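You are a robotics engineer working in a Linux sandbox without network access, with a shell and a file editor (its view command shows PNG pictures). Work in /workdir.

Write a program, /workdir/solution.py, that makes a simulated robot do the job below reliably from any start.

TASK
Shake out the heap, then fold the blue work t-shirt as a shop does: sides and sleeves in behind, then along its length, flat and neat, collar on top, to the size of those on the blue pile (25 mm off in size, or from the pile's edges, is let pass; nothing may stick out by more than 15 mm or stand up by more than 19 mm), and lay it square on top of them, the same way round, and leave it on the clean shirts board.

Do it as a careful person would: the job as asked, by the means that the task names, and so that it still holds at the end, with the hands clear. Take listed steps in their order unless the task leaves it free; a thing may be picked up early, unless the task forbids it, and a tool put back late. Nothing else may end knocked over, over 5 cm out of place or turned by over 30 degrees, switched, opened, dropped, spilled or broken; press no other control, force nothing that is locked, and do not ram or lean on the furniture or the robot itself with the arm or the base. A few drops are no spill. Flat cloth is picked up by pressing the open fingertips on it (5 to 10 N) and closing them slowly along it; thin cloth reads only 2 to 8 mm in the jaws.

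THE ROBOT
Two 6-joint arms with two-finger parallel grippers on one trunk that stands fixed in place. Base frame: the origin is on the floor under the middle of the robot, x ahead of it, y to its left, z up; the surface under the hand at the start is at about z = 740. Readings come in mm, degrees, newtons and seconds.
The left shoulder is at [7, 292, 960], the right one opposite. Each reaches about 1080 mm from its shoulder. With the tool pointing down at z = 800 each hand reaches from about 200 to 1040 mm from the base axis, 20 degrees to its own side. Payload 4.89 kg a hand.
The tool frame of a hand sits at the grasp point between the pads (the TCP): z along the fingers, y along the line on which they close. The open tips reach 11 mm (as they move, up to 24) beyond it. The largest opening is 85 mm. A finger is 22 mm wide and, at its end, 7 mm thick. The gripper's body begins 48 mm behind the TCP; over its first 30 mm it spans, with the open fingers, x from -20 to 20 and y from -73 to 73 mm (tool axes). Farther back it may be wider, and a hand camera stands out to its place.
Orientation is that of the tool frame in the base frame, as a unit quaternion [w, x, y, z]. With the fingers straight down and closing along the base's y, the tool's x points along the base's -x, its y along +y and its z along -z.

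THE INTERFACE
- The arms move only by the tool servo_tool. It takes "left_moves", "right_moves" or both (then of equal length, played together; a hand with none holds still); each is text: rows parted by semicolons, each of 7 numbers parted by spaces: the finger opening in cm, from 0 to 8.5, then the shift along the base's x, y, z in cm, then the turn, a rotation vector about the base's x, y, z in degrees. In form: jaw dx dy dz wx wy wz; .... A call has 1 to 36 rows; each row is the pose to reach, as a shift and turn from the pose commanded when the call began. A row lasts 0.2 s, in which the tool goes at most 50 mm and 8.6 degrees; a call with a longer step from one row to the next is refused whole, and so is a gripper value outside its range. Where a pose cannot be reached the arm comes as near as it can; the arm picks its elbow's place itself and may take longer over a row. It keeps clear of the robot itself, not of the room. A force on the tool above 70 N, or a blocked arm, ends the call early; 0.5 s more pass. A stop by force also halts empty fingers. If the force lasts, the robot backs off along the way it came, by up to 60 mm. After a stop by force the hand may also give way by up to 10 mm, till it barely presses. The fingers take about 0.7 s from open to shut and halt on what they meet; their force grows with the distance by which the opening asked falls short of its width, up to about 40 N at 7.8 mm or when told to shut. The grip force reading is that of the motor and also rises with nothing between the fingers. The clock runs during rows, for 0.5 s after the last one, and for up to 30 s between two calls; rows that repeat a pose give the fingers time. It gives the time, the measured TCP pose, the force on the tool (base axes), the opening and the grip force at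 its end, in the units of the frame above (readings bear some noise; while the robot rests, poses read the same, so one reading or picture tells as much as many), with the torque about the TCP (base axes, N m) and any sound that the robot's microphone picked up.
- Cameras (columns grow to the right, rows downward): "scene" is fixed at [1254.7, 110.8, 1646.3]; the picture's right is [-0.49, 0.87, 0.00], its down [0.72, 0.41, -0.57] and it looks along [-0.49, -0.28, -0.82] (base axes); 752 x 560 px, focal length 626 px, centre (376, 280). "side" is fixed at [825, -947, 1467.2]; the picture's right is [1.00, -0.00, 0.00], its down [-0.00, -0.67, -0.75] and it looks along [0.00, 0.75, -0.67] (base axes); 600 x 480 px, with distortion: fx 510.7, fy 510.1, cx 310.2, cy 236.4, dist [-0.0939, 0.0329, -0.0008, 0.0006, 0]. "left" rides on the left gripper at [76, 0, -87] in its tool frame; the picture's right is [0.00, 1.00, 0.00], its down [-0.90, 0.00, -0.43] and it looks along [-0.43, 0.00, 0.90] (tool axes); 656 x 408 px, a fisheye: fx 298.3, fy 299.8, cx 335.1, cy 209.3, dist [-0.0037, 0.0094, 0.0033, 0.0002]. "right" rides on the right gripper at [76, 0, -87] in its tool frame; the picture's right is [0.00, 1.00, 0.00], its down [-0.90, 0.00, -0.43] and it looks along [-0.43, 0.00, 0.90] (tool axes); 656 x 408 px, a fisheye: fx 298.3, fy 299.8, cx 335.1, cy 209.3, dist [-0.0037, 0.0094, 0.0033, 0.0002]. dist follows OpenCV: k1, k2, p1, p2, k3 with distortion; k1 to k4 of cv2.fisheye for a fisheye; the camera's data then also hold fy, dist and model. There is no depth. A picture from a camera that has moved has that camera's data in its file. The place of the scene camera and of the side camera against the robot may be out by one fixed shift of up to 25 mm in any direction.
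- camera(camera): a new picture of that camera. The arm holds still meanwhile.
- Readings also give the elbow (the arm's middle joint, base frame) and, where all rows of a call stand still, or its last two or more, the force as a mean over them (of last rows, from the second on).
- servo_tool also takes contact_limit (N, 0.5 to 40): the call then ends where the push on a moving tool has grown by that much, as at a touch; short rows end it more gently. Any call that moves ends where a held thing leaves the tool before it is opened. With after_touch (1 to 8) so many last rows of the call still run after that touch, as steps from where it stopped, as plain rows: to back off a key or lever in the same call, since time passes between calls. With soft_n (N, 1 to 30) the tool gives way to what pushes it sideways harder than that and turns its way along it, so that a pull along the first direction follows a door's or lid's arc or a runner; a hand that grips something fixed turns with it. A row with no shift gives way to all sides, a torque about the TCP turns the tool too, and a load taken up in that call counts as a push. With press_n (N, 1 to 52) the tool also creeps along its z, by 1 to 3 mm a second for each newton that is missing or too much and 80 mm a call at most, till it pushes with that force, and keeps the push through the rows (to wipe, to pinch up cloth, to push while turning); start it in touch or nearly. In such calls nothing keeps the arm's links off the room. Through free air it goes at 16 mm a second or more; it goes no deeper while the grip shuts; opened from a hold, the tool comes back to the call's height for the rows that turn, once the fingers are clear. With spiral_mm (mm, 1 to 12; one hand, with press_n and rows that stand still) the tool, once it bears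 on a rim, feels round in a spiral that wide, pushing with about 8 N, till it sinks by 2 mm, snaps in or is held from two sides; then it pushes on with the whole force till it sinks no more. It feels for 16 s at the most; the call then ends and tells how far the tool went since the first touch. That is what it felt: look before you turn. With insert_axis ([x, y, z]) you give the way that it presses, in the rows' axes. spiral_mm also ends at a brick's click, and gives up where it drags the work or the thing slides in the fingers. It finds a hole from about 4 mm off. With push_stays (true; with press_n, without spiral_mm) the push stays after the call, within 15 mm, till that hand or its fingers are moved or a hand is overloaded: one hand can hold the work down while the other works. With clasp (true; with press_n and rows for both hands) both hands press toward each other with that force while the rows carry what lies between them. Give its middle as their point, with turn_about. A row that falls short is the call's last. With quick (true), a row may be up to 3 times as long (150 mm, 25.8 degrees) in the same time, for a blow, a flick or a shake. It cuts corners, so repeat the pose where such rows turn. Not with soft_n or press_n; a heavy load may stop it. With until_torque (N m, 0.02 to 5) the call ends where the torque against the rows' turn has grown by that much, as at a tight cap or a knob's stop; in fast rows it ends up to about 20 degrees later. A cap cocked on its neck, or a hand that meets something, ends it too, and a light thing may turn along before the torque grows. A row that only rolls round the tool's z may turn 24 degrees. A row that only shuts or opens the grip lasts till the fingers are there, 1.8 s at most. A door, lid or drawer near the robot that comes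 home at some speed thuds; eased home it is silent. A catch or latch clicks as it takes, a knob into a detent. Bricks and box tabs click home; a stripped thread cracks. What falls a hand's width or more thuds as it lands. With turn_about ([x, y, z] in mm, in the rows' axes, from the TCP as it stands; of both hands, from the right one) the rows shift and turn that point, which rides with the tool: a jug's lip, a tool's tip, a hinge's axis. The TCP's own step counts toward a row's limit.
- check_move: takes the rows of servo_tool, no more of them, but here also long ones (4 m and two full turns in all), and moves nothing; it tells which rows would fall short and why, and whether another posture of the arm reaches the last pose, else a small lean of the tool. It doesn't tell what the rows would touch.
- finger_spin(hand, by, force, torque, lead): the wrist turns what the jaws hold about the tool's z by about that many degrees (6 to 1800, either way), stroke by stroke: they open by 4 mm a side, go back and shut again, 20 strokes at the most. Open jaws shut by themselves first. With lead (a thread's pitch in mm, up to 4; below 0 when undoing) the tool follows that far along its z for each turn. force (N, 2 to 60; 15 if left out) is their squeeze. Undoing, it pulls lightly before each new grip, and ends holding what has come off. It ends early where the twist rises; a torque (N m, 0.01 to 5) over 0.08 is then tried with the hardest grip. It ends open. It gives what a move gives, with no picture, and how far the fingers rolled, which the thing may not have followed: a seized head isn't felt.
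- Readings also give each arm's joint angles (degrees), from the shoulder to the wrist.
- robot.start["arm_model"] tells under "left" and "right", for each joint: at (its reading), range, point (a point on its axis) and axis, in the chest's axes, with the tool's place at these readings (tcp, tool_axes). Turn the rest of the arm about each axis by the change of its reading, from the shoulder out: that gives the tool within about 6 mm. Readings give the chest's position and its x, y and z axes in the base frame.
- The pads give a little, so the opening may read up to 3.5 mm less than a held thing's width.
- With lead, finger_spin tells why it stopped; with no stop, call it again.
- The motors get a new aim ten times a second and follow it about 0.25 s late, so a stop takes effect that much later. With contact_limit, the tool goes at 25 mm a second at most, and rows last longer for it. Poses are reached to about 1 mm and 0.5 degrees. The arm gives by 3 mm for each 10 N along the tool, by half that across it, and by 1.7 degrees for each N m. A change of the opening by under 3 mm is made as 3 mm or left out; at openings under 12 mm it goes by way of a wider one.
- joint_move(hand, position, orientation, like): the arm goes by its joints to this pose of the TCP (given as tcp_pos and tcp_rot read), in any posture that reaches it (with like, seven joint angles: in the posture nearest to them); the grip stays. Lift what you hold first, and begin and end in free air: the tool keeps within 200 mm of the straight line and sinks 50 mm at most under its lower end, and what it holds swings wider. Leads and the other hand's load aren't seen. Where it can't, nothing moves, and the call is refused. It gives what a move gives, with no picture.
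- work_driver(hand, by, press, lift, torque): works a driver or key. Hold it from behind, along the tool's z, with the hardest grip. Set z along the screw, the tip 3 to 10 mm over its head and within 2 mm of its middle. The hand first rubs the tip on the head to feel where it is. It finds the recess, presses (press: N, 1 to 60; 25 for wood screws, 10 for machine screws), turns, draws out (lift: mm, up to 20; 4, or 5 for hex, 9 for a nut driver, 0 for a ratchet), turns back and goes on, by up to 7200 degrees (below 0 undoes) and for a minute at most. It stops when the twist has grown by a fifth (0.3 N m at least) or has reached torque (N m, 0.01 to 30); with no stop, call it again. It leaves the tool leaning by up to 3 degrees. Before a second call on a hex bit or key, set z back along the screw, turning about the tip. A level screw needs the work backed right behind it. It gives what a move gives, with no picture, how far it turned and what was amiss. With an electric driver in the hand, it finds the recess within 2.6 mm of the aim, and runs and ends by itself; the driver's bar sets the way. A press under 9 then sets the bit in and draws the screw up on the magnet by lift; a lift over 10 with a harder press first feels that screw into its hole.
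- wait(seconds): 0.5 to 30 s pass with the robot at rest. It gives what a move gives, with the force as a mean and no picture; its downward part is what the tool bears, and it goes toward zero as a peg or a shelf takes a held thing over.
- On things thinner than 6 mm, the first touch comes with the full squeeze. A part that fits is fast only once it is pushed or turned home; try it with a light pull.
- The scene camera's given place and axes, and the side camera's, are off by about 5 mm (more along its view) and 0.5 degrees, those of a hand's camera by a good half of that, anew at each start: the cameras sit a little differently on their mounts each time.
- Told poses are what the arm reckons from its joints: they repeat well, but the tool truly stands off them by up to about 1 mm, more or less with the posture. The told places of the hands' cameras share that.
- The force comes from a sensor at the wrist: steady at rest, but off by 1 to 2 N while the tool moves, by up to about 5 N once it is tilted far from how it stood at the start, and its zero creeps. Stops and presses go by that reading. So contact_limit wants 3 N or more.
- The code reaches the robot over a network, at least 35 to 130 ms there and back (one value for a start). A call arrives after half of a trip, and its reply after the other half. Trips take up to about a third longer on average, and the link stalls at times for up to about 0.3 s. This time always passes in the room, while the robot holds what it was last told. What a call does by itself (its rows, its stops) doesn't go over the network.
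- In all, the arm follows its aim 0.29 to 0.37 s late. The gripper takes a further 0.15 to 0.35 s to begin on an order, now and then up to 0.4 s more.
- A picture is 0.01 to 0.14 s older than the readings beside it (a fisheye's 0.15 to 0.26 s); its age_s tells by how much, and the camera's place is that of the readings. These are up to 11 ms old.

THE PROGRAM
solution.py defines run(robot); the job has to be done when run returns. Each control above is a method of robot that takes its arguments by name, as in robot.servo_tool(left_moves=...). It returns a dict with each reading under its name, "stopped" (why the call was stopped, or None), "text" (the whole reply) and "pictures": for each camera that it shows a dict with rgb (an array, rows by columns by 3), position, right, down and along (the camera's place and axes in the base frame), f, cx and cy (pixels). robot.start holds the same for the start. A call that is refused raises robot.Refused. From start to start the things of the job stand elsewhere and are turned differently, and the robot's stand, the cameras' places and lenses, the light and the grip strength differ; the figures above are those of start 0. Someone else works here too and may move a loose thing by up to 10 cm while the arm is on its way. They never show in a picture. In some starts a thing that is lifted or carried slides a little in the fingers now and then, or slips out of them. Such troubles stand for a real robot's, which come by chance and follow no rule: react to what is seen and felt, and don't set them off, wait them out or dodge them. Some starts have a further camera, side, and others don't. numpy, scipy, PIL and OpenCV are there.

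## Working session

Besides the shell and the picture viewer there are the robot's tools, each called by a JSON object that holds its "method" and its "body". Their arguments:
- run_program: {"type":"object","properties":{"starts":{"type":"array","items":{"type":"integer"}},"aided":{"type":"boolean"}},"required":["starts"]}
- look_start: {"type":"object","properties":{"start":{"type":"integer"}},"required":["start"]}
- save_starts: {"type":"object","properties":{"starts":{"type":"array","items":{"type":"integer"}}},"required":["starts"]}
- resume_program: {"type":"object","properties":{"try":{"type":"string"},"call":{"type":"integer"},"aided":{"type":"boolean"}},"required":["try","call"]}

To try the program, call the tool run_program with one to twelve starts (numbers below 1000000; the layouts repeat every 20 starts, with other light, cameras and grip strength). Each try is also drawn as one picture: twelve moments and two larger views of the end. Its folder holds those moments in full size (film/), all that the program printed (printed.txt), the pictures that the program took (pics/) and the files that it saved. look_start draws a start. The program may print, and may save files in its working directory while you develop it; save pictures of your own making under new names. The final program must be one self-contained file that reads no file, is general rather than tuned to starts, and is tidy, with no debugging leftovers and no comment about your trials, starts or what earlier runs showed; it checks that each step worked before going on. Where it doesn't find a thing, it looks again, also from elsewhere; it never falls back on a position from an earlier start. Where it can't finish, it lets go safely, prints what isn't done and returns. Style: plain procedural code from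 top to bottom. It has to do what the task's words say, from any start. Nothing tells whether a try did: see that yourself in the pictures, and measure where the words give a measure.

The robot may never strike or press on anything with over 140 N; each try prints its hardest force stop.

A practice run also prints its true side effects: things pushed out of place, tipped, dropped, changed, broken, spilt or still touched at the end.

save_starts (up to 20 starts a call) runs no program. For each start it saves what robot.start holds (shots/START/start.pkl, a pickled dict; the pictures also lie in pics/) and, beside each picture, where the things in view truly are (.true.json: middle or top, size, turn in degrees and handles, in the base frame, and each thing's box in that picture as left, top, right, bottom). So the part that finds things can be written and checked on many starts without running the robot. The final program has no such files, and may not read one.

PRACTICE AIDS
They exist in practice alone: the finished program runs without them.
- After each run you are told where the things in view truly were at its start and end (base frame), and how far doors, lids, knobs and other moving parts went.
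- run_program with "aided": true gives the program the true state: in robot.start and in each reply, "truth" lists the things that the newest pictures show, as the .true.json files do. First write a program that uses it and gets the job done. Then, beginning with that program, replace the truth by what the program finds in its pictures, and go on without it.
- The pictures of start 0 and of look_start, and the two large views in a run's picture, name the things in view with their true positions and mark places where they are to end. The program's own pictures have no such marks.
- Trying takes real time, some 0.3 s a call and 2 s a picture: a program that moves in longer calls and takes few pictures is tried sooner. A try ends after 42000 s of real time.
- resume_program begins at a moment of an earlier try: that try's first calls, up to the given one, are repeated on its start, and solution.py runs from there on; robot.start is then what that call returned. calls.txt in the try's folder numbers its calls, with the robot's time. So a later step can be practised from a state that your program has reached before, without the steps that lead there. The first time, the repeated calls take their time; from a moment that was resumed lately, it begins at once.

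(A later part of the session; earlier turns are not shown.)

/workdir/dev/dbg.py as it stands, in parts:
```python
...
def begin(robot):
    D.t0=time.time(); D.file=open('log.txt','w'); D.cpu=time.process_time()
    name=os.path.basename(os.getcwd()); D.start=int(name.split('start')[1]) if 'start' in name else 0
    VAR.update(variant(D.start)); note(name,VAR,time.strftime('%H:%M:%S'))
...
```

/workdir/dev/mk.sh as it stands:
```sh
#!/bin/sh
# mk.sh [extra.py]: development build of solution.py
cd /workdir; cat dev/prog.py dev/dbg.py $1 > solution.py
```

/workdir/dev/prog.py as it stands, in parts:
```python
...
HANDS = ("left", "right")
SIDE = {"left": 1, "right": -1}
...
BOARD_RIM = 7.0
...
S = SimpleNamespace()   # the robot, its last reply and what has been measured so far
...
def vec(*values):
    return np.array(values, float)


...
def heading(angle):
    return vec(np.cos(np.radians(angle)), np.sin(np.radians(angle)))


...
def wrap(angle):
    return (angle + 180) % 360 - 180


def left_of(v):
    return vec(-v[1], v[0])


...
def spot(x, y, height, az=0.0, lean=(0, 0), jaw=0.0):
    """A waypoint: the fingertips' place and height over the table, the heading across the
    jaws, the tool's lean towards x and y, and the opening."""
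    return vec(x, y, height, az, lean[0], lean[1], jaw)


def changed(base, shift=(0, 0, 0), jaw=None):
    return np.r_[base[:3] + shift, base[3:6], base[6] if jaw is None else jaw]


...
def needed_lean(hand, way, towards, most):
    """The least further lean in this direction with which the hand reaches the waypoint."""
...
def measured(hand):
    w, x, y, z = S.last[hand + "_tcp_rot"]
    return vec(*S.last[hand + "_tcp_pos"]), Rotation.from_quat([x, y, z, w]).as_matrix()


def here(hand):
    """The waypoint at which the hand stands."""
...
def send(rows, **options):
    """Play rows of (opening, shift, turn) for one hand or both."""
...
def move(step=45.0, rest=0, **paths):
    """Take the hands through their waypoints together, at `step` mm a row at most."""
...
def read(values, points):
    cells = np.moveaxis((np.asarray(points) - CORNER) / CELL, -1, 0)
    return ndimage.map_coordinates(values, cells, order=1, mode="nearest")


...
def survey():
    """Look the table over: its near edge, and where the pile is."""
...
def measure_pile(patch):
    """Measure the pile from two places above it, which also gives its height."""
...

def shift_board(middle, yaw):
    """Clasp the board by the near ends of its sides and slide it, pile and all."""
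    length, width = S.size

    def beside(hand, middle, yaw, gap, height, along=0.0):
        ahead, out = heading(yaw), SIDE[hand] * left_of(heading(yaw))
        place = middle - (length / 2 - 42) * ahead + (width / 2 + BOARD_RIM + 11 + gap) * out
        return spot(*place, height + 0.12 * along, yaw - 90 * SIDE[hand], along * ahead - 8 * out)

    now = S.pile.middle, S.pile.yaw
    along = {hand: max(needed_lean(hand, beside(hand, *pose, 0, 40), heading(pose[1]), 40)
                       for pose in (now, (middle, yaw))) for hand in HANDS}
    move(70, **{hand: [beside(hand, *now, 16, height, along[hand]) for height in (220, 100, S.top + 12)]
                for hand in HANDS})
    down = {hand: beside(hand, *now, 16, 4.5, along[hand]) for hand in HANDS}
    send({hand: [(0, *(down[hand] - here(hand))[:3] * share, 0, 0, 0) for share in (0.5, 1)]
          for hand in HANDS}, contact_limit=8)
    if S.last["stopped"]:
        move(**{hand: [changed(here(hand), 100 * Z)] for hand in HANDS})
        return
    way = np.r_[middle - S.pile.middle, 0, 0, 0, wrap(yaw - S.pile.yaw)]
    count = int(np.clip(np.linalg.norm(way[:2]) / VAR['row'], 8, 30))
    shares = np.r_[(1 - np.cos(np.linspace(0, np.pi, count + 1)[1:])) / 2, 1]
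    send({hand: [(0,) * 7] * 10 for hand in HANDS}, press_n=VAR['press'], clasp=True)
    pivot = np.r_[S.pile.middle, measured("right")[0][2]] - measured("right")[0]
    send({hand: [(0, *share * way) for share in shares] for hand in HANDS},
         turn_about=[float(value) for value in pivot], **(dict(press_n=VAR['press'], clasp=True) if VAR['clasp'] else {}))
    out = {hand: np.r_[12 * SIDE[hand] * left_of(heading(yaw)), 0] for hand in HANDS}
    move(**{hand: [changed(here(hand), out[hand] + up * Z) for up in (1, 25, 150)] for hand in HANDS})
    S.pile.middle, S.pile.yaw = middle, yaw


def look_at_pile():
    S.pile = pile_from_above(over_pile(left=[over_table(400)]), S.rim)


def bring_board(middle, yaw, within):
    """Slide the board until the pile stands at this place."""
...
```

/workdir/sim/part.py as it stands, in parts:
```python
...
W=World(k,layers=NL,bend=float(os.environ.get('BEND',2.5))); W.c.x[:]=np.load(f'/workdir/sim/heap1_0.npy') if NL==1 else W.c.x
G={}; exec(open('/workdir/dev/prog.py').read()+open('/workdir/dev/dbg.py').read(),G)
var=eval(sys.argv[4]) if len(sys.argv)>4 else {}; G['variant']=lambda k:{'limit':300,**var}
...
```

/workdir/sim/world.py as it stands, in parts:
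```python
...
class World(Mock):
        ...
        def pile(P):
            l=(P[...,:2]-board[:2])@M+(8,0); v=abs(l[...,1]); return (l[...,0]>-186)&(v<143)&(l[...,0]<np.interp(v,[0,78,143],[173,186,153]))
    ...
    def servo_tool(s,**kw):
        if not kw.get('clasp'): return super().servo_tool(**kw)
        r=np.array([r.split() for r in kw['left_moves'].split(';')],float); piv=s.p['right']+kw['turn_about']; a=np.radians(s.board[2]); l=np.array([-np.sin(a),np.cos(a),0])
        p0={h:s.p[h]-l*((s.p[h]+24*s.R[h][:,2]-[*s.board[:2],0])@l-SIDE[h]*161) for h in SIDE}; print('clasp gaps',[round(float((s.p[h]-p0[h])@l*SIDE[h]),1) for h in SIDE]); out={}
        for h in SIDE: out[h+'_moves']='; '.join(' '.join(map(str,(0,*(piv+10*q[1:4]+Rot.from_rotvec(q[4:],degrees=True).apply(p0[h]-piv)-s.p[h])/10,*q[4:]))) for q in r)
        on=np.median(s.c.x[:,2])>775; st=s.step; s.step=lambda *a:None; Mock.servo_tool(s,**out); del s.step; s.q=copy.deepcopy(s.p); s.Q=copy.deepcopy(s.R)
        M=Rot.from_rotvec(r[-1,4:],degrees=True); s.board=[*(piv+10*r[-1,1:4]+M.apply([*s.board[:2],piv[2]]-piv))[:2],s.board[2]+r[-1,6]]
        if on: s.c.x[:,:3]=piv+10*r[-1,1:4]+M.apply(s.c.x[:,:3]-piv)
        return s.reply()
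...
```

{"method": "run_program", "body": {"starts": [100,109,112,114,120,129,132,134]}}

```text
start 100: the program ran to its end; ended at 79 s after 40 calls; force stops 0; side effects: none; picture: runs/009_start100/film.png
truly, at the start (base frame, mm): clean shirts board top [945.0, -379.0, 781.0], turned -76.0 degrees; blue work t-shirt middle [823.0, 37.0, 784.0], its own corners (two of the hem, then the upper outer ends) [[917.0, 45.0, 743.0], [813.0, 19.0, 742.0], [904.0, 162.0, 752.0], [892.0, -22.0, 741.0]], the middle of its top edge [714.0, 69.0, 744.0], 12% lying open; folded work t-shirt middle [936.0, -378.0, 778.0], turned -74.0 degrees; folded work t-shirt middle [951.0, -379.0, 758.0], turned -77.0 degrees; clean shirts board middle [945.0, -379.0, 744.0], turned -76.0 degrees
truly, at the end (base frame, mm): clean shirts board top [947.0, -381.0, 781.0], turned -76.0 degrees; blue work t-shirt middle [823.0, 37.0, 784.0], its own corners (two of the hem, then the upper outer ends) [[917.0, 45.0, 743.0], [813.0, 19.0, 742.0], [904.0, 162.0, 752.0], [892.0, -22.0, 741.0]], the middle of its top edge [714.0, 69.0, 744.0], 12% lying open; folded work t-shirt middle [938.0, -379.0, 778.0], turned -75.0 degrees; folded work t-shirt middle [954.0, -380.0, 758.0], turned -77.0 degrees; clean shirts board middle [947.0, -381.0, 744.0], turned -76.0 degrees

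start 109: the program ran to its end; ended at 45 s after 26 calls; force stops 0; side effects: none; picture: runs/009_start109/film.png
truly, at the start (base frame, mm): clean shirts board top [919.0, -438.0, 781.0], turned -102.0 degrees; blue work t-shirt middle [807.0, 83.0, 784.0], its own corners (two of the hem, then the upper outer ends) [[713.0, 75.0, 743.0], [817.0, 101.0, 742.0], [726.0, -42.0, 752.0], [738.0, 142.0, 741.0]], the middle of its top edge [916.0, 51.0, 744.0], 12% lying open
truly, at the end (base frame, mm): clean shirts board top [920.0, -439.0, 781.0], turned -103.0 degrees; blue work t-shirt middle [807.0, 83.0, 784.0], its own corners (two of the hem, then the upper outer ends) [[713.0, 75.0, 743.0], [817.0, 101.0, 742.0], [726.0, -42.0, 752.0], [738.0, 142.0, 741.0]], the middle of its top edge [916.0, 51.0, 744.0], 12% lying open; folded work t-shirt middle [913.0, -440.0, 778.0], turned -99.0 degrees; folded work t-shirt middle [928.0, -451.0, 758.0], turned -101.0 degrees; clean shirts board middle [920.0, -439.0, 744.0], turned -103.0 degrees

start 112: the program ran to its end; ended at 48 s after 26 calls; force stops 0; side effects: none; picture: runs/009_start112/film.png
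truly, at the start (base frame, mm): clean shirts board top [923.0, -447.0, 781.0], turned -81.0 degrees; blue work t-shirt middle [823.0, 37.0, 784.0], its own corners (two of the hem, then the upper outer ends) [[917.0, 45.0, 743.0], [813.0, 19.0, 742.0], [904.0, 162.0, 752.0], [892.0, -22.0, 741.0]], the middle of its top edge [714.0, 69.0, 744.0], 12% lying open; folded work t-shirt middle [914.0, -444.0, 778.0], turned -79.0 degrees
truly, at the end (base frame, mm): clean shirts board top [924.0, -442.0, 781.0], turned -82.0 degrees; blue work t-shirt middle [823.0, 37.0, 784.0], its own corners (two of the hem, then the upper outer ends) [[917.0, 45.0, 743.0], [813.0, 19.0, 742.0], [904.0, 162.0, 752.0], [892.0, -22.0, 741.0]], the middle of its top edge [714.0, 69.0, 744.0], 12% lying open; folded work t-shirt middle [919.0, -447.0, 778.0], turned -78.0 degrees; folded work t-shirt middle [934.0, -445.0, 758.0], turned -81.0 degrees; clean shirts board middle [924.0, -442.0, 744.0], turned -82.0 degrees

start 114: the program ran to its end; ended at 48 s after 26 calls; force stops 0; side effects: none; picture: runs/009_start114/film.png
truly, at the start (base frame, mm): clean shirts board top [877.0, -425.0, 781.0], turned -105.0 degrees; blue work t-shirt middle [823.0, 37.0, 784.0], its own corners (two of the hem, then the upper outer ends) [[917.0, 45.0, 743.0], [813.0, 19.0, 742.0], [904.0, 162.0, 752.0], [892.0, -22.0, 741.0]], the middle of its top edge [714.0, 69.0, 744.0], 12% lying open; folded work t-shirt middle [870.0, -419.0, 778.0], turned -103.0 degrees; folded work t-shirt middle [883.0, -426.0, 758.0], turned -106.0 degrees; clean shirts board middle [877.0, -425.0, 744.0], turned -105.0 degrees
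truly, at the end (base frame, mm): clean shirts board top [879.0, -426.0, 781.0], turned -104.0 degrees; blue work t-shirt middle [823.0, 37.0, 784.0], its own corners (two of the hem, then the upper outer ends) [[917.0, 45.0, 743.0], [813.0, 19.0, 742.0], [904.0, 162.0, 752.0], [892.0, -22.0, 741.0]], the middle of its top edge [714.0, 69.0, 744.0], 12% lying open; folded work t-shirt middle [872.0, -420.0, 778.0], turned -103.0 degrees; folded work t-shirt middle [885.0, -427.0, 758.0], turned -106.0 degrees; clean shirts board middle [879.0, -426.0, 744.0], turned -104.0 degrees

start 120: the program ran to its end; ended at 45 s after 26 calls; force stops 0; side effects: none; picture: runs/009_start120/film.png
truly, at the start (base frame, mm): clean shirts board top [945.0, -379.0, 781.0], turned -76.0 degrees; blue work t-shirt middle [823.0, 37.0, 784.0], its own corners (two of the hem, then the upper outer ends) [[917.0, 45.0, 743.0], [813.0, 19.0, 742.0], [904.0, 162.0, 752.0], [892.0, -22.0, 741.0]], the middle of its top edge [714.0, 69.0, 744.0], 12% lying open
truly, at the end (base frame, mm): clean shirts board top [949.0, -375.0, 781.0], turned -76.0 degrees; blue work t-shirt middle [823.0, 37.0, 784.0], its own corners (two of the hem, then the upper outer ends) [[917.0, 45.0, 743.0], [813.0, 19.0, 742.0], [904.0, 162.0, 752.0], [892.0, -22.0, 741.0]], the middle of its top edge [714.0, 69.0, 744.0], 12% lying open; folded work t-shirt middle [940.0, -374.0, 778.0], turned -75.0 degrees; folded work t-shirt middle [956.0, -375.0, 758.0], turned -77.0 degrees; clean shirts board middle [949.0, -375.0, 744.0], turned -76.0 degrees

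start 129: the program ran to its end; ended at 46 s after 26 calls; force stops 0; side effects: none; picture: runs/009_start129/film.png
truly, at the start (base frame, mm): clean shirts board top [919.0, -438.0, 781.0], turned -102.0 degrees; blue work t-shirt middle [807.0, 83.0, 784.0], its own corners (two of the hem, then the upper outer ends) [[713.0, 75.0, 743.0], [817.0, 101.0, 742.0], [726.0, -42.0, 752.0], [738.0, 142.0, 741.0]], the middle of its top edge [916.0, 51.0, 744.0], 12% lying open; folded work t-shirt middle [912.0, -432.0, 778.0], turned -100.0 degrees; folded work t-shirt middle [926.0, -442.0, 758.0], turned -103.0 degrees
truly, at the end (base frame, mm): clean shirts board top [916.0, -438.0, 781.0], turned -100.0 degrees; blue work t-shirt middle [807.0, 83.0, 784.0], its own corners (two of the hem, then the upper outer ends) [[713.0, 75.0, 743.0], [817.0, 101.0, 742.0], [726.0, -42.0, 752.0], [738.0, 142.0, 741.0]], the middle of its top edge [916.0, 51.0, 744.0], 12% lying open; folded work t-shirt middle [909.0, -433.0, 778.0], turned -99.0 degrees; folded work t-shirt middle [924.0, -443.0, 758.0], turned -102.0 degrees; clean shirts board middle [916.0, -438.0, 744.0], turned -100.0 degrees

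start 132: the program ran to its end; ended at 13 s after 11 calls; force stops 0; side effects: none; picture: runs/009_start132/film.png
truly, at the start (base frame, mm): clean shirts board top [923.0, -447.0, 781.0], turned -81.0 degrees; blue work t-shirt middle [823.0, 37.0, 784.0], its own corners (two of the hem, then the upper outer ends) [[917.0, 45.0, 743.0], [813.0, 19.0, 742.0], [904.0, 162.0, 752.0], [892.0, -22.0, 741.0]], the middle of its top edge [714.0, 69.0, 744.0], 12% lying open; folded work t-shirt middle [914.0, -444.0, 778.0], turned -79.0 degrees
truly, at the end (base frame, mm): clean shirts board top [923.0, -447.0, 781.0], turned -81.0 degrees; blue work t-shirt middle [823.0, 37.0, 784.0], its own corners (two of the hem, then the upper outer ends) [[917.0, 45.0, 743.0], [813.0, 19.0, 742.0], [904.0, 162.0, 752.0], [892.0, -22.0, 741.0]], the middle of its top edge [714.0, 69.0, 744.0], 12% lying open; folded work t-shirt middle [914.0, -444.0, 778.0], turned -79.0 degrees; folded work t-shirt middle [930.0, -441.0, 758.0], turned -82.0 degrees; clean shirts board middle [923.0, -447.0, 744.0], turned -81.0 degrees
 *pose, 0, 40), heading(pose[1]), 40)
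                       ~~~~~~~~~~~^^^^^^^^^^^^^^^^^^^^^^^^^^^^^^^^^^^^^^^^^^^^^^^^^^^^^^^^
  File "solution.py", line 110, in needed_lean
    raise Setback(f"a place is out of the {hand} hand's reach")
<run_path>.Setback: a place is out of the left hand's reach

start 134: the program ran to its end; ended at 49 s after 26 calls; force stops 0; side effects: none; picture: runs/009_start134/film.png
truly, at the start (base frame, mm): clean shirts board top [877.0, -425.0, 781.0], turned -105.0 degrees; blue work t-shirt middle [823.0, 37.0, 784.0], its own corners (two of the hem, then the upper outer ends) [[917.0, 45.0, 743.0], [813.0, 19.0, 742.0], [904.0, 162.0, 752.0], [892.0, -22.0, 741.0]], the middle of its top edge [714.0, 69.0, 744.0], 12% lying open; folded work t-shirt middle [870.0, -419.0, 778.0], turned -103.0 degrees
truly, at the end (base frame, mm): clean shirts board top [876.0, -425.0, 781.0], turned -104.0 degrees; blue work t-shirt middle [823.0, 37.0, 784.0], its own corners (two of the hem, then the upper outer ends) [[917.0, 45.0, 743.0], [813.0, 19.0, 742.0], [904.0, 162.0, 752.0], [892.0, -22.0, 741.0]], the middle of its top edge [714.0, 69.0, 744.0], 12% lying open; folded work t-shirt middle [869.0, -419.0, 778.0], turned -102.0 degrees; folded work t-shirt middle [882.0, -427.0, 758.0], turned -105.0 degrees; clean shirts board middle [876.0, -425.0, 744.0], turned -104.0 degrees
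```

```bash
cd /workdir; for k in 100 109 112 114 120 129 132 134; do grep 'start\|press_n\|turn_about\|  pile\|Error' runs/009_start$k/log.txt | sed 's/bring_board>shift_board//; s/.turn_about.: [^]]*]//; s/w0.0 g[0-9]*//g' | cut -c1-230 | sed 2,5d; done
```

```text
      009_start100 {'press': 12, 'clasp': 1, 'row': 18} 09:43:42
      pile 35.99795739828773 [ 937.3 -377.4] 15.8 369 285
      pile 35.99795739828773 [ 938.4 -378.5] 15.9 371 285
 14 [   50s t=20.8]  {'press_n': 12, 'clasp': True} l:[758,-263,6,-74,17,-3] F[-6.1,9.6,0.9]  r:[845,-573,5,106,-2,7] F[2.1,-10.2,0.1] 
 15 [   60s t=23.7]  {, 'press_n': 12, 'clasp': True} l:[602,-167,5,-86,16,-7] F[-0.7,-0.2,0.1]  r:[625,-473,4,94,0,8] F[-0.2,-0.9,0.0] 
      pile 35.99795739828773 [ 845.1 -327.2] 3.1 366 286
 21 [   91s t=37.2]  {'press_n': 12, 'clasp': True} l:[695,-174,5,-87,0,-7] F[-2.6,14.0,3.7]  r:[712,-496,5,93,0,7] F[1.5,-11.0,0.1] 
 22 [  101s t=39.7]  {, 'press_n': 12, 'clasp': True} l:[606,-159,5,-86,0,-7] F[0.7,12.5,1.5]  r:[626,-480,5,94,0,8] F[2.0,-11.6,0.0] 
      pile 35.99795739828773 [ 758.5 -311.6] 3.7 372 285
 29 [  135s t=53.3]  {'press_n': 12, 'clasp': True} l:[607,-160,6,-86,16,-6] F[-2.2,11.1,1.9]  r:[627,-482,4,93,0,7] F[1.0,-11.2,0.1] 
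 30 [  147s t=56.1]  {, 'press_n': 12, 'clasp': True} l:[757,-252,7,-74,17,-3] F[-2.7,2.4,0.0]  r:[848,-582,3,106,-2,8] F[-0.1,-0.3,0.1] 
      pile 35.99795739828773 [ 867.9 -391.7] 12.5 370 285
 36 [  179s t=71.8]  {'press_n': 12, 'clasp': True} l:[695,-265,5,-77,17,-4] F[-4.6,10.2,0.2]  r:[764,-580,5,102,-1,7] F[2.8,-11.1,0.0] 
 37 [  187s t=74.3]  {, 'press_n': 12, 'clasp': True} l:[759,-263,5,-74,17,-3] F[-4.4,9.8,0.4]  r:[846,-572,5,106,-2,7] F[2.3,-10.9,0.0] 
      pile 35.99795739828773 [ 939.7 -380.1] 15.5 369 285
      009_start109 {'press': 20, 'clasp': 1, 'row': 18} 09:44:04
      pile 25.937541302972914 [ 915.9 -430.3] -9.8 377 290
      pile 25.937541302972914 [ 915.8 -430.8] -10.0 378 290
 14 [   51s t=20.8]  {'press_n': 20, 'clasp': True} l:[799,-258,11,-100,16,-10] F[-0.7,19.3,7.4]  r:[745,-553,4,80,2,7] F[-2.5,-19.2,0.1] 
 15 [   66s t=23.9]  {, 'press_n': 20, 'clasp': True} l:[607,-171,11,-86,18,-6] F[1.6,16.1,8.6]  r:[623,-470,6,94,0,7] F[-1.4,-15.7,-0.2] 
      pile 25.937541302972914 [ 766.3 -312.4] 4.8 379 290
 22 [  102s t=37.0]  {'press_n': 20, 'clasp': True} l:[609,-164,6,-85,17,-5] F[-3.2,20.5,4.3]  r:[634,-485,5,94,0,7] F[2.7,-18.5,-0.3] 
 23 [  114s t=39.9]  {, 'press_n': 20, 'clasp': True} l:[798,-247,6,-99,15,-10] F[1.6,19.0,0.3]  r:[743,-564,5,80,2,7] F[-3.5,-17.5,0.1] 
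      pile 25.937541302972914 [ 917.  -440.1] -7.9 378 291
      009_start112 {'press': 20, 'clasp': 0, 'row': 18} 09:43:43
      pile 34.06814450958163 [ 914.6 -446.9] 11.1 371 285
      pile 34.06814450958163 [ 914.2 -448.7] 11.7 371 285
 14 [   54s t=22.2]  {'press_n': 20, 'clasp': True} l:[744,-331,13,-78,38,0] F[-1.3,7.7,6.9]  r:[802,-625,4,102,-1,7] F[1.3,-11.5,-2.4]  left hand out of reach, approached as far as the arm can: row 10 (row 10: joint 3 at its end 
 15 [   68s t=25.3]  {} l:[607,-171,13,-86,38,-5] F[1.9,8.8,10.2]  r:[624,-470,5,94,0,7] F[2.7,-13.8,0.5] 
      pile 34.06814450958163 [ 762.9 -313.6] 4.7 371 285
 22 [  103s t=39.1]  {'press_n': 20, 'clasp': True} l:[609,-175,13,-85,37,-5] F[-0.6,7.2,8.1]  r:[631,-478,4,95,-1,7] F[0.7,-11.8,-1.4] 
 23 [  118s t=42.2]  {} l:[744,-329,13,-78,38,0] F[-3.3,7.3,7.2]  r:[802,-624,5,102,-2,8] F[-0.6,-2.8,0.2] 
      pile 34.06814450958163 [ 918.8 -451.2] 12.8 372 285
      009_start114 {'press': 20, 'clasp': 1, 'row': 9} 09:43:42
      pile 36.58825290422616 [ 870.1 -417.7] -12.5 373 286
      pile 36.58825290422616 [ 870. -419.] -12.5 373 285
 14 [   47s t=20.4]  {'press_n': 20, 'clasp': True} l:[766,-230,5,-103,6,-8] F[3.5,19.1,1.1]  r:[695,-544,4,77,2,7] F[-3.8,-18.9,0.0] 
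 15 [   62s t=24.6]  {, 'press_n': 20, 'clasp': True} l:[608,-160,5,-86,8,-6] F[2.2,19.6,4.6]  r:[628,-481,5,94,-1,7] F[-0.4,-20.8,-0.5] 
      pile 36.58825290422616 [ 758.7 -309.3] 3.6 372 285
 22 [   92s t=37.8]  {'press_n': 20, 'clasp': True} l:[606,-158,4,-86,8,-7] F[-0.8,20.0,1.4]  r:[624,-479,4,93,0,7] F[0.1,-21.6,-0.2] 
 23 [  106s t=42.0]  {, 'press_n': 20, 'clasp': True} l:[764,-229,4,-102,6,-8] F[2.9,20.4,1.6]  r:[692,-544,4,77,2,7] F[-4.7,-18.1,0.1] 
      pile 36.58825290422616 [ 870.1 -418.8] -12.1 372 286
      009_start120 {'press': 12, 'clasp': 0, 'row': 18} 09:44:04
      pile 31.001158751908452 [ 936.  -373.8] 15.9 374 288
      pile 31.001158751908452 [ 935.9 -374.9] 15.9 375 288
 14 [   47s t=20.7]  {'press_n': 12, 'clasp': True} l:[753,-260,6,-74,14,-4] F[-6.1,11.0,4.0]  r:[841,-570,5,106,-2,7] F[3.3,-9.7,0.1] 
 15 [   58s t=23.6]  {} l:[609,-160,6,-86,13,-7] F[0.1,9.9,2.3]  r:[631,-481,5,94,0,7] F[1.2,-11.1,-0.8] 
      pile 31.001158751908452 [ 762.8 -303.8] 2.6 376 287
 22 [   90s t=36.9]  {'press_n': 12, 'clasp': True} l:[611,-150,6,-87,13,-7] F[-0.7,9.8,2.0]  r:[625,-471,4,93,0,7] F[-1.1,-11.4,0.1] 
 23 [  102s t=39.8]  {} l:[754,-259,6,-74,14,-4] F[-5.0,10.7,2.3]  r:[841,-569,4,106,-2,7] F[1.7,-9.1,-0.3] 
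      pile 31.001158751908452 [ 939.6 -370.8] 15.9 373 288
      009_start129 {'press': 28, 'clasp': 1, 'row': 18} 09:43:43
      pile 40.042146096326064 [ 913.2 -433.3] -10.3 369 283
      pile 40.042146096326064 [ 913.2 -435.5] -9.5 371 284
 14 [   51s t=21.5]  {'press_n': 28, 'clasp': True} l:[803,-253,7,-99,18,-9] F[1.5,29.1,2.6]  r:[746,-570,5,80,1,6] F[-2.4,-28.0,0.4] 
 15 [   61s t=24.6]  {, 'press_n': 28, 'clasp': True} l:[610,-159,6,-86,20,-5] F[1.1,16.2,2.2]  r:[627,-481,5,94,0,7] F[0.3,-17.6,0.5] 
      pile 40.042146096326064 [ 762.4 -314.6] 2.3 372 283
 22 [   91s t=38.3]  {'press_n': 28, 'clasp': True} l:[615,-159,6,-87,20,-5] F[-5.3,30.2,6.8]  r:[627,-480,4,92,0,6] F[1.6,-28.2,0.8] 
 23 [  101s t=41.3]  {, 'press_n': 28, 'clasp': True} l:[799,-253,6,-99,18,-10] F[-0.2,23.2,2.8]  r:[746,-570,4,80,1,6] F[-2.1,-21.7,0.5] 
      pile 40.042146096326064 [ 910.3 -433.3] -9.0 370 284
      009_start132 {'press': 28, 'clasp': 0, 'row': 18} 09:43:42
      pile 30.589876215043606 [ 917.6 -449.7] 12.1 374 287
      pile 30.589876215043606 [ 917.8 -450.7] 12.1 374 287
      009_start134 {'press': 20, 'clasp': 0, 'row': 12} 09:43:43
      pile 36.309909448932586 [ 870.2 -420. ] -13.2 371 284
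      pile 36.309909448932586 [ 869.1 -421.6] -12.5 371 284
 14 [   57s t=22.4]  {'press_n': 20, 'clasp': True} l:[765,-233,5,-102,6,-8] F[1.5,20.1,2.5]  r:[695,-547,5,77,2,6] F[-2.1,-19.2,-0.3] 
 15 [   72s t=26.0]  {} l:[609,-159,5,-86,8,-6] F[1.9,21.8,1.9]  r:[628,-481,5,94,0,6] F[2.2,-23.9,0.0] 
      pile 36.309909448932586 [ 760.9 -310.8] 2.9 374 284
 22 [  109s t=40.1]  {'press_n': 20, 'clasp': True} l:[610,-158,6,-87,8,-6] F[-1.8,20.1,4.0]  r:[626,-479,5,93,0,7] F[1.8,-18.8,0.2] 
 23 [  124s t=43.5]  {} l:[763,-232,6,-102,6,-8] F[0.8,17.0,0.3]  r:[693,-546,5,77,2,7] F[-3.3,-16.2,0.7] 
      pile 36.309909448932586 [ 868.4 -422.2] -11.3 372 285
```

```bash
cd /workdir; python3 - <<'E'
s=open('dev/prog.py').read()
old=s[s.index("def shift_board("):s.index("def look_at_pile(")]
new='''def shift_board(middle, yaw):
    """Clasp the board by the near ends of its sides and slide it, pile and all."""
    length, width = S.size

    def beside(hand, middle, yaw, height, lean):
        ahead, out = heading(yaw), SIDE[hand] * left_of(heading(yaw))
        place = middle - (length / 2 - 32) * ahead + (width / 2 + BOARD_RIM + 27) * out
        return spot(*place, height + 0.14 * lean, yaw - 90 * SIDE[hand], lean * (0.5 * ahead - 0.87 * out) - 7 * out)

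    now = S.pile.middle, S.pile.yaw
    lean = {hand: max(needed_lean(hand, beside(hand, *pose, 40, 0), heading(pose[1] - 60 * SIDE[hand]), 30)
                      for pose in (now, (middle, yaw))) for hand in HANDS}
    move(70, **{hand: [beside(hand, *now, height, lean[hand]) for height in (220, 100, S.top + 12)]
                for hand in HANDS})
    send({hand: [(0, *(beside(hand, *now, 2.2, lean[hand]) - here(hand))[:3] * share, 0, 0, 0) for share in (0.5, 1)]
          for hand in HANDS}, contact_limit=8)
    if max(here(hand)[2] for hand in HANDS) < 8.5:
        send({hand: [(0,) * 7] * 10 for hand in HANDS}, press_n=13, clasp=True)
        way = np.r_[middle - S.pile.middle, 0, 0, 0, wrap(yaw - S.pile.yaw)]
        count = int(np.clip(np.linalg.norm(way[:2]) / 16, 8, 30))
        shares = (1 - np.cos(np.linspace(0, np.pi, count + 1)[1:])) / 2
        pivot = np.r_[S.pile.middle - measured("right")[0][:2], 0]
        send({hand: [(0, *share * way) for share in shares] for hand in HANDS}, turn_about=pivot.tolist())
        S.pile.middle, S.pile.yaw = middle, yaw
    out = {hand: np.r_[14 * SIDE[hand] * left_of(heading(S.pile.yaw)), 0] for hand in HANDS}
    move(**{hand: [changed(here(hand), out[hand] + up * Z) for up in (1, 25, 150)] for hand in HANDS})


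'''
s=s.replace(old,new)
open('dev/prog.py','w').write(s)
s=open('sim/world.py').read()
old=s[s.index("        if not kw.get('clasp'): return"):s.index("        r=np.array([r.split() for r in kw['left_moves']")]
s=s.replace(old,"        if not kw.get('turn_about'): return super().servo_tool(**kw)\n")
open('sim/world.py','w').write(s)
E
cat > dev/x8.py <<'E'
def work(robot):
    S.robot, S.last = robot, robot.start
    S.jaw = {hand: 85.0 for hand in HANDS}
    begin(robot)
    measure_pile(survey())
    home = S.pile.middle, S.pile.yaw
    bring_board(vec(S.edge + S.size[0] / 2 - 20, -310), 4, 25)
    bring_board(*home, 20)
E
sh dev/mk.sh dev/x8.py; (TAG=q BEND=0.8 timeout 570 python3 sim/part.py 12 1 1 "{'inset':60}" 2>&1 | cut -c1-220)
```

```text
clasp gaps [16.6, 16.4]
WARN call 24 of 16 rows {('left', 'reach'): (812, 0)} {'left': [583.0, -83.0, 767.0], 'right': [609.0, -414.0, 766.0]}
WARN call 33 of 4 rows {('right', 'close'): (214, 3)} {'left': [534.0, -166.0, 856.0], 'right': [548.0, -354.0, 853.0]}
WARN call 34 of 2 rows {('right', 'close'): (216, 0)} {'left': [534.0, -166.0, 926.0], 'right': [548.0, -354.0, 923.0]}
clasp gaps [16.7, 16.4]
WARN call 40 of 16 rows {('left', 'reach'): (817, 15)} {'left': [730.0, -308.0, 767.0], 'right': [784.0, -635.0, 766.0]}
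t 84 board [ 924. -447.    9.] along -210.0 192.0 across -150.0 132.0 top 856.0
```

{"method": "run_program", "body": {"starts": [109,132,113], "aided": true}}

```text
start 109: the program ran to its end; ended at 34 s after 17 calls; force stops 1, the hardest at 70 N; side effects: shirts board was pushed out of place; shirts board is still touched; picture: runs/010_start109/film.png
truly, at the start (base frame, mm): clean shirts board top [919.0, -438.0, 781.0], turned -102.0 degrees; blue work t-shirt middle [807.0, 83.0, 784.0], its own corners (two of the hem, then the upper outer ends) [[713.0, 75.0, 743.0], [817.0, 101.0, 742.0], [726.0, -42.0, 752.0], [738.0, 142.0, 741.0]], the middle of its top edge [916.0, 51.0, 744.0], 12% lying open
truly, at the end (base frame, mm): clean shirts board top [784.0, -331.0, 781.0], turned -89.0 degrees; blue work t-shirt middle [807.0, 83.0, 784.0], its own corners (two of the hem, then the upper outer ends) [[713.0, 75.0, 743.0], [817.0, 101.0, 742.0], [726.0, -42.0, 752.0], [738.0, 142.0, 741.0]], the middle of its top edge [916.0, 51.0, 744.0], 12% lying open; folded work t-shirt middle [776.0, -327.0, 778.0], turned -88.0 degrees; folded work t-shirt middle [793.0, -332.0, 758.0], turned -91.0 degrees; clean shirts board middle [784.0, -331.0, 744.0], turned -89.0 degrees
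share in shares] for hand in HANDS}, turn_about=pivot.tolist())
    ~~~~^^^^^^^^^^^^^^^^^^^^^^^^^^^^^^^^^^^^^^^^^^^^^^^^^^^^^^^^^^^^^^^^^^^^^^^^^^^^^^^^^^^^^^^^^^^^^^
  File "solution.py", line 149, in send
    raise Setback("a hand met something hard")
<run_path>.Setback: a hand met something hard

start 132: the program ran to its end; ended at 41 s after 20 calls; force stops 0; side effects: none; picture: runs/010_start132/film.png
truly, at the start (base frame, mm): clean shirts board top [923.0, -447.0, 781.0], turned -81.0 degrees; blue work t-shirt middle [823.0, 37.0, 784.0], its own corners (two of the hem, then the upper outer ends) [[917.0, 45.0, 743.0], [813.0, 19.0, 742.0], [904.0, 162.0, 752.0], [892.0, -22.0, 741.0]], the middle of its top edge [714.0, 69.0, 744.0], 12% lying open; folded work t-shirt middle [914.0, -444.0, 778.0], turned -79.0 degrees
truly, at the end (base frame, mm): clean shirts board top [924.0, -449.0, 781.0], turned -80.0 degrees; blue work t-shirt middle [823.0, 37.0, 784.0], its own corners (two of the hem, then the upper outer ends) [[917.0, 45.0, 743.0], [813.0, 19.0, 742.0], [904.0, 162.0, 752.0], [892.0, -22.0, 741.0]], the middle of its top edge [714.0, 69.0, 744.0], 12% lying open; folded work t-shirt middle [915.0, -447.0, 778.0], turned -79.0 degrees; folded work t-shirt middle [931.0, -444.0, 758.0], turned -82.0 degrees; clean shirts board middle [924.0, -449.0, 744.0], turned -80.0 degrees

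start 113: the program ran to its end; ended at 40 s after 20 calls; force stops 0; side effects: none; picture: runs/010_start113/film.png
truly, at the start (base frame, mm): clean shirts board top [887.0, -447.0, 781.0], turned -99.0 degrees; blue work t-shirt middle [823.0, 37.0, 784.0], its own corners (two of the hem, then the upper outer ends) [[917.0, 45.0, 743.0], [813.0, 19.0, 742.0], [904.0, 162.0, 752.0], [892.0, -22.0, 741.0]], the middle of its top edge [714.0, 69.0, 744.0], 12% lying open; folded work t-shirt middle [880.0, -442.0, 778.0], turned -98.0 degrees; folded work t-shirt middle [895.0, -454.0, 758.0], turned -100.0 degrees; clean shirts board middle [887.0, -447.0, 744.0], turned -99.0 degrees
truly, at the end (base frame, mm): clean shirts board top [890.0, -445.0, 781.0], turned -100.0 degrees; blue work t-shirt middle [823.0, 37.0, 784.0], its own corners (two of the hem, then the upper outer ends) [[917.0, 45.0, 743.0], [813.0, 19.0, 742.0], [904.0, 162.0, 752.0], [892.0, -22.0, 741.0]], the middle of its top edge [714.0, 69.0, 744.0], 12% lying open; folded work t-shirt middle [883.0, -440.0, 778.0], turned -98.0 degrees; folded work t-shirt middle [897.0, -451.0, 758.0], turned -101.0 degrees; clean shirts board middle [890.0, -445.0, 744.0], turned -100.0 degrees
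```

```bash
cd /workdir; for k in 109 132 113; do grep 'start\|press_n\|turn_about\|contact_l\|  pile\|Error' runs/010_start$k/log.txt | sed 's/bring_board>shift_board//; s/.turn_about.: [^]]*]//; s/w0.0 g[0-9]*//g' | cut -c1-230 | sed 2,5d; done
```

```text
      010_start109 {} 09:50:34
      pile 36.84653266001916 [ 915.  -431.7] -10.1 369 283
  8 [   36s t=13.1]  {'contact_limit': 8} l:[796,-232,4,-100,4,-21] F[1.0,0.0,1.4]  r:[734,-577,1,80,1,7] F[-0.1,-0.3,0.9] 
  9 [   47s t=15.7]  {'press_n': 13, 'clasp': True} l:[794,-247,4,-100,4,-20] F[-0.5,12.8,3.5]  r:[737,-562,2,80,1,6] F[-1.5,-14.2,0.4] 
 10 [   64s t=18.8]  {} l:[595,-160,4,-86,9,-19] F[2.9,13.3,3.5]  r:[615,-481,2,94,0,6] F[1.1,-16.5,0.5] 
      pile 36.84653266001916 [ 756.4 -311.7] 4.1 371 283
 15 [   97s t=29.4]  {'contact_limit': 8} l:[592,-147,4,-86,9,-19] F[0.7,0.1,0.2]  r:[616,-498,2,94,0,7] F[0.1,0.5,0.7] 
 16 [  108s t=32.1]  {'press_n': 13, 'clasp': True} l:[593,-162,3,-86,9,-18] F[-1.7,13.0,2.2]  r:[616,-483,2,94,0,6] F[0.6,-13.5,-0.1] 
 17 [  115s t=33.6]  {} l:[618,-172,4,-88,7,-18] F[1.2,-0.2,-0.1]  r:[632,-494,4,92,0,6] F[0.2,0.0,-0.4]  stops so far: 1, the hardest at 70 N stopped in row 5 (left hand): the force on the tool passed its limit at 70 N (the readi
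    send({hand: [(0, *share * way) for share in shares] for hand in HANDS}, turn_about=pivot.tolist())
      010_start132 {} 09:50:37
      pile 32.01349610692251 [ 917.1 -448.8] 11.3 373 286
  8 [   34s t=13.5]  {'contact_limit': 8} l:[731,-306,4,-79,9,-16] F[0.3,-0.3,-0.1]  r:[801,-653,2,101,-1,7] F[-0.3,-0.4,0.1] 
  9 [   41s t=15.6]  {'press_n': 13, 'clasp': True} l:[734,-321,5,-79,9,-15] F[-1.8,6.7,1.4]  r:[797,-636,2,101,-1,6] F[1.9,-8.8,0.4]  left hand out of reach, approached as far as the arm can: row 6 (row 6: joint 3 at its end (1 i
 10 [   55s t=18.9]  {} l:[589,-160,4,-86,7,-16] F[1.3,10.2,0.6]  r:[610,-481,3,94,0,6] F[0.8,-13.0,0.4] 
      pile 32.01349610692251 [ 755.7 -314.8] 4.8 375 287
 15 [   88s t=29.6]  {'contact_limit': 8} l:[587,-150,3,-85,7,-16] F[0.7,-0.6,0.1]  r:[616,-503,2,95,-1,7] F[-0.6,-0.3,0.6] 
 16 [   97s t=32.4]  {'press_n': 13, 'clasp': True} l:[589,-167,3,-85,7,-15] F[-1.3,12.8,2.0]  r:[615,-487,2,95,0,6] F[1.7,-12.8,0.3] 
 17 [  113s t=35.7]  {} l:[734,-319,3,-79,9,-15] F[-1.5,9.7,1.0]  r:[795,-635,2,101,-2,6] F[-0.5,-8.0,-0.2]  left hand out of reach, approached as far as the arm can: row 13 (row 13: joint 3 at its end (1 is at the shoulder); shor
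      pile 32.01349610692251 [ 918.5 -452.8] 12.1 374 287
      010_start113 {} 09:50:34
      pile 27.969497783713766 [ 881.3 -440.5] -8.1 374 286
  8 [   34s t=13.2]  {'contact_limit': 8} l:[753,-243,3,-98,2,-14] F[0.1,0.0,0.3]  r:[703,-594,2,82,1,7] F[0.2,0.0,1.3] 
  9 [   43s t=16.0]  {'press_n': 13, 'clasp': True} l:[752,-259,3,-98,2,-13] F[0.8,11.9,1.0]  r:[706,-577,2,82,1,6] F[-1.7,-12.8,0.0] 
 10 [   56s t=19.0]  {} l:[599,-160,3,-86,5,-13] F[3.1,15.4,3.0]  r:[619,-481,2,94,0,6] F[-0.3,-16.9,-0.2] 
      pile 27.969497783713766 [ 761.7 -311.6] 4.1 375 288
 15 [   85s t=29.7]  {'contact_limit': 8} l:[594,-146,2,-86,5,-13] F[0.3,0.5,0.3]  r:[619,-499,2,94,0,7] F[0.5,-0.1,2.5] 
 16 [   95s t=32.4]  {'press_n': 13, 'clasp': True} l:[595,-161,2,-85,4,-12] F[-1.9,14.4,2.0]  r:[618,-482,2,94,0,6] F[1.4,-11.8,-0.2] 
 17 [  108s t=35.2]  {} l:[750,-259,2,-98,2,-13] F[-1.8,12.3,1.6]  r:[704,-577,2,82,1,6] F[-1.2,-9.3,-0.5] 
      pile 27.969497783713766 [ 882.2 -439.7] -8.0 373 287
```

```bash
cd /workdir; ls; ls dev runs; wc -l dev/prog.py; cat dev/mk.sh; cat dev/x7.py; cat dev/x8.py
```

```text
dev
pics
runs
shots
sim
solution.py
start0
v
dev:
dbg.py
e1.py
e2.py
e3.py
e4.py
geo.py
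kin.py
lib0.py
lib1.py
mk.sh
mock.py
mont.py
prog.py
tops.py
x7.py
x8.py

runs:
002_start0
003_start1
003_start2
003_start3
003_start4
004_start2
004_start5
005_start8
006_start0
006_start1
006_start10
006_start11
006_start2
006_start3
006_start4
006_start5
006_start6
006_start7
006_start8
006_start9
007_start100
007_start103
007_start104
007_start109
007_start112
007_start113
007_start114
007_start115
007_start116
007_start117
007_start118
007_start119
008_start100
008_start109
008_start112
008_start114
009_start100
009_start109
009_start112
009_start114
009_start120
009_start129
009_start132
009_start134
010_start109
010_start113
010_start132
895 dev/prog.py
#!/bin/sh
# mk.sh [extra.py]: development build of solution.py
cd /workdir; cat dev/prog.py dev/dbg.py $1 > solution.py
def variant(k):
    i=[100,103,104,109,112,113,114,115,116,117,118,119].index(k)
    return dict(limit=225,wide=70,inset=[58,45,58,30][i%4],squeegee=int(i%3!=2),open=[36,48][i//2%2],span=[0,-15][i//6])
def work(robot):
    S.robot, S.last = robot, robot.start
    S.jaw = {hand: 85.0 for hand in HANDS}
    begin(robot)
    measure_pile(survey())
    home = S.pile.middle, S.pile.yaw
    bring_board(vec(S.edge + S.size[0] / 2 - 20, -310), 4, 25)
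    bring_board(*home, 20)
```

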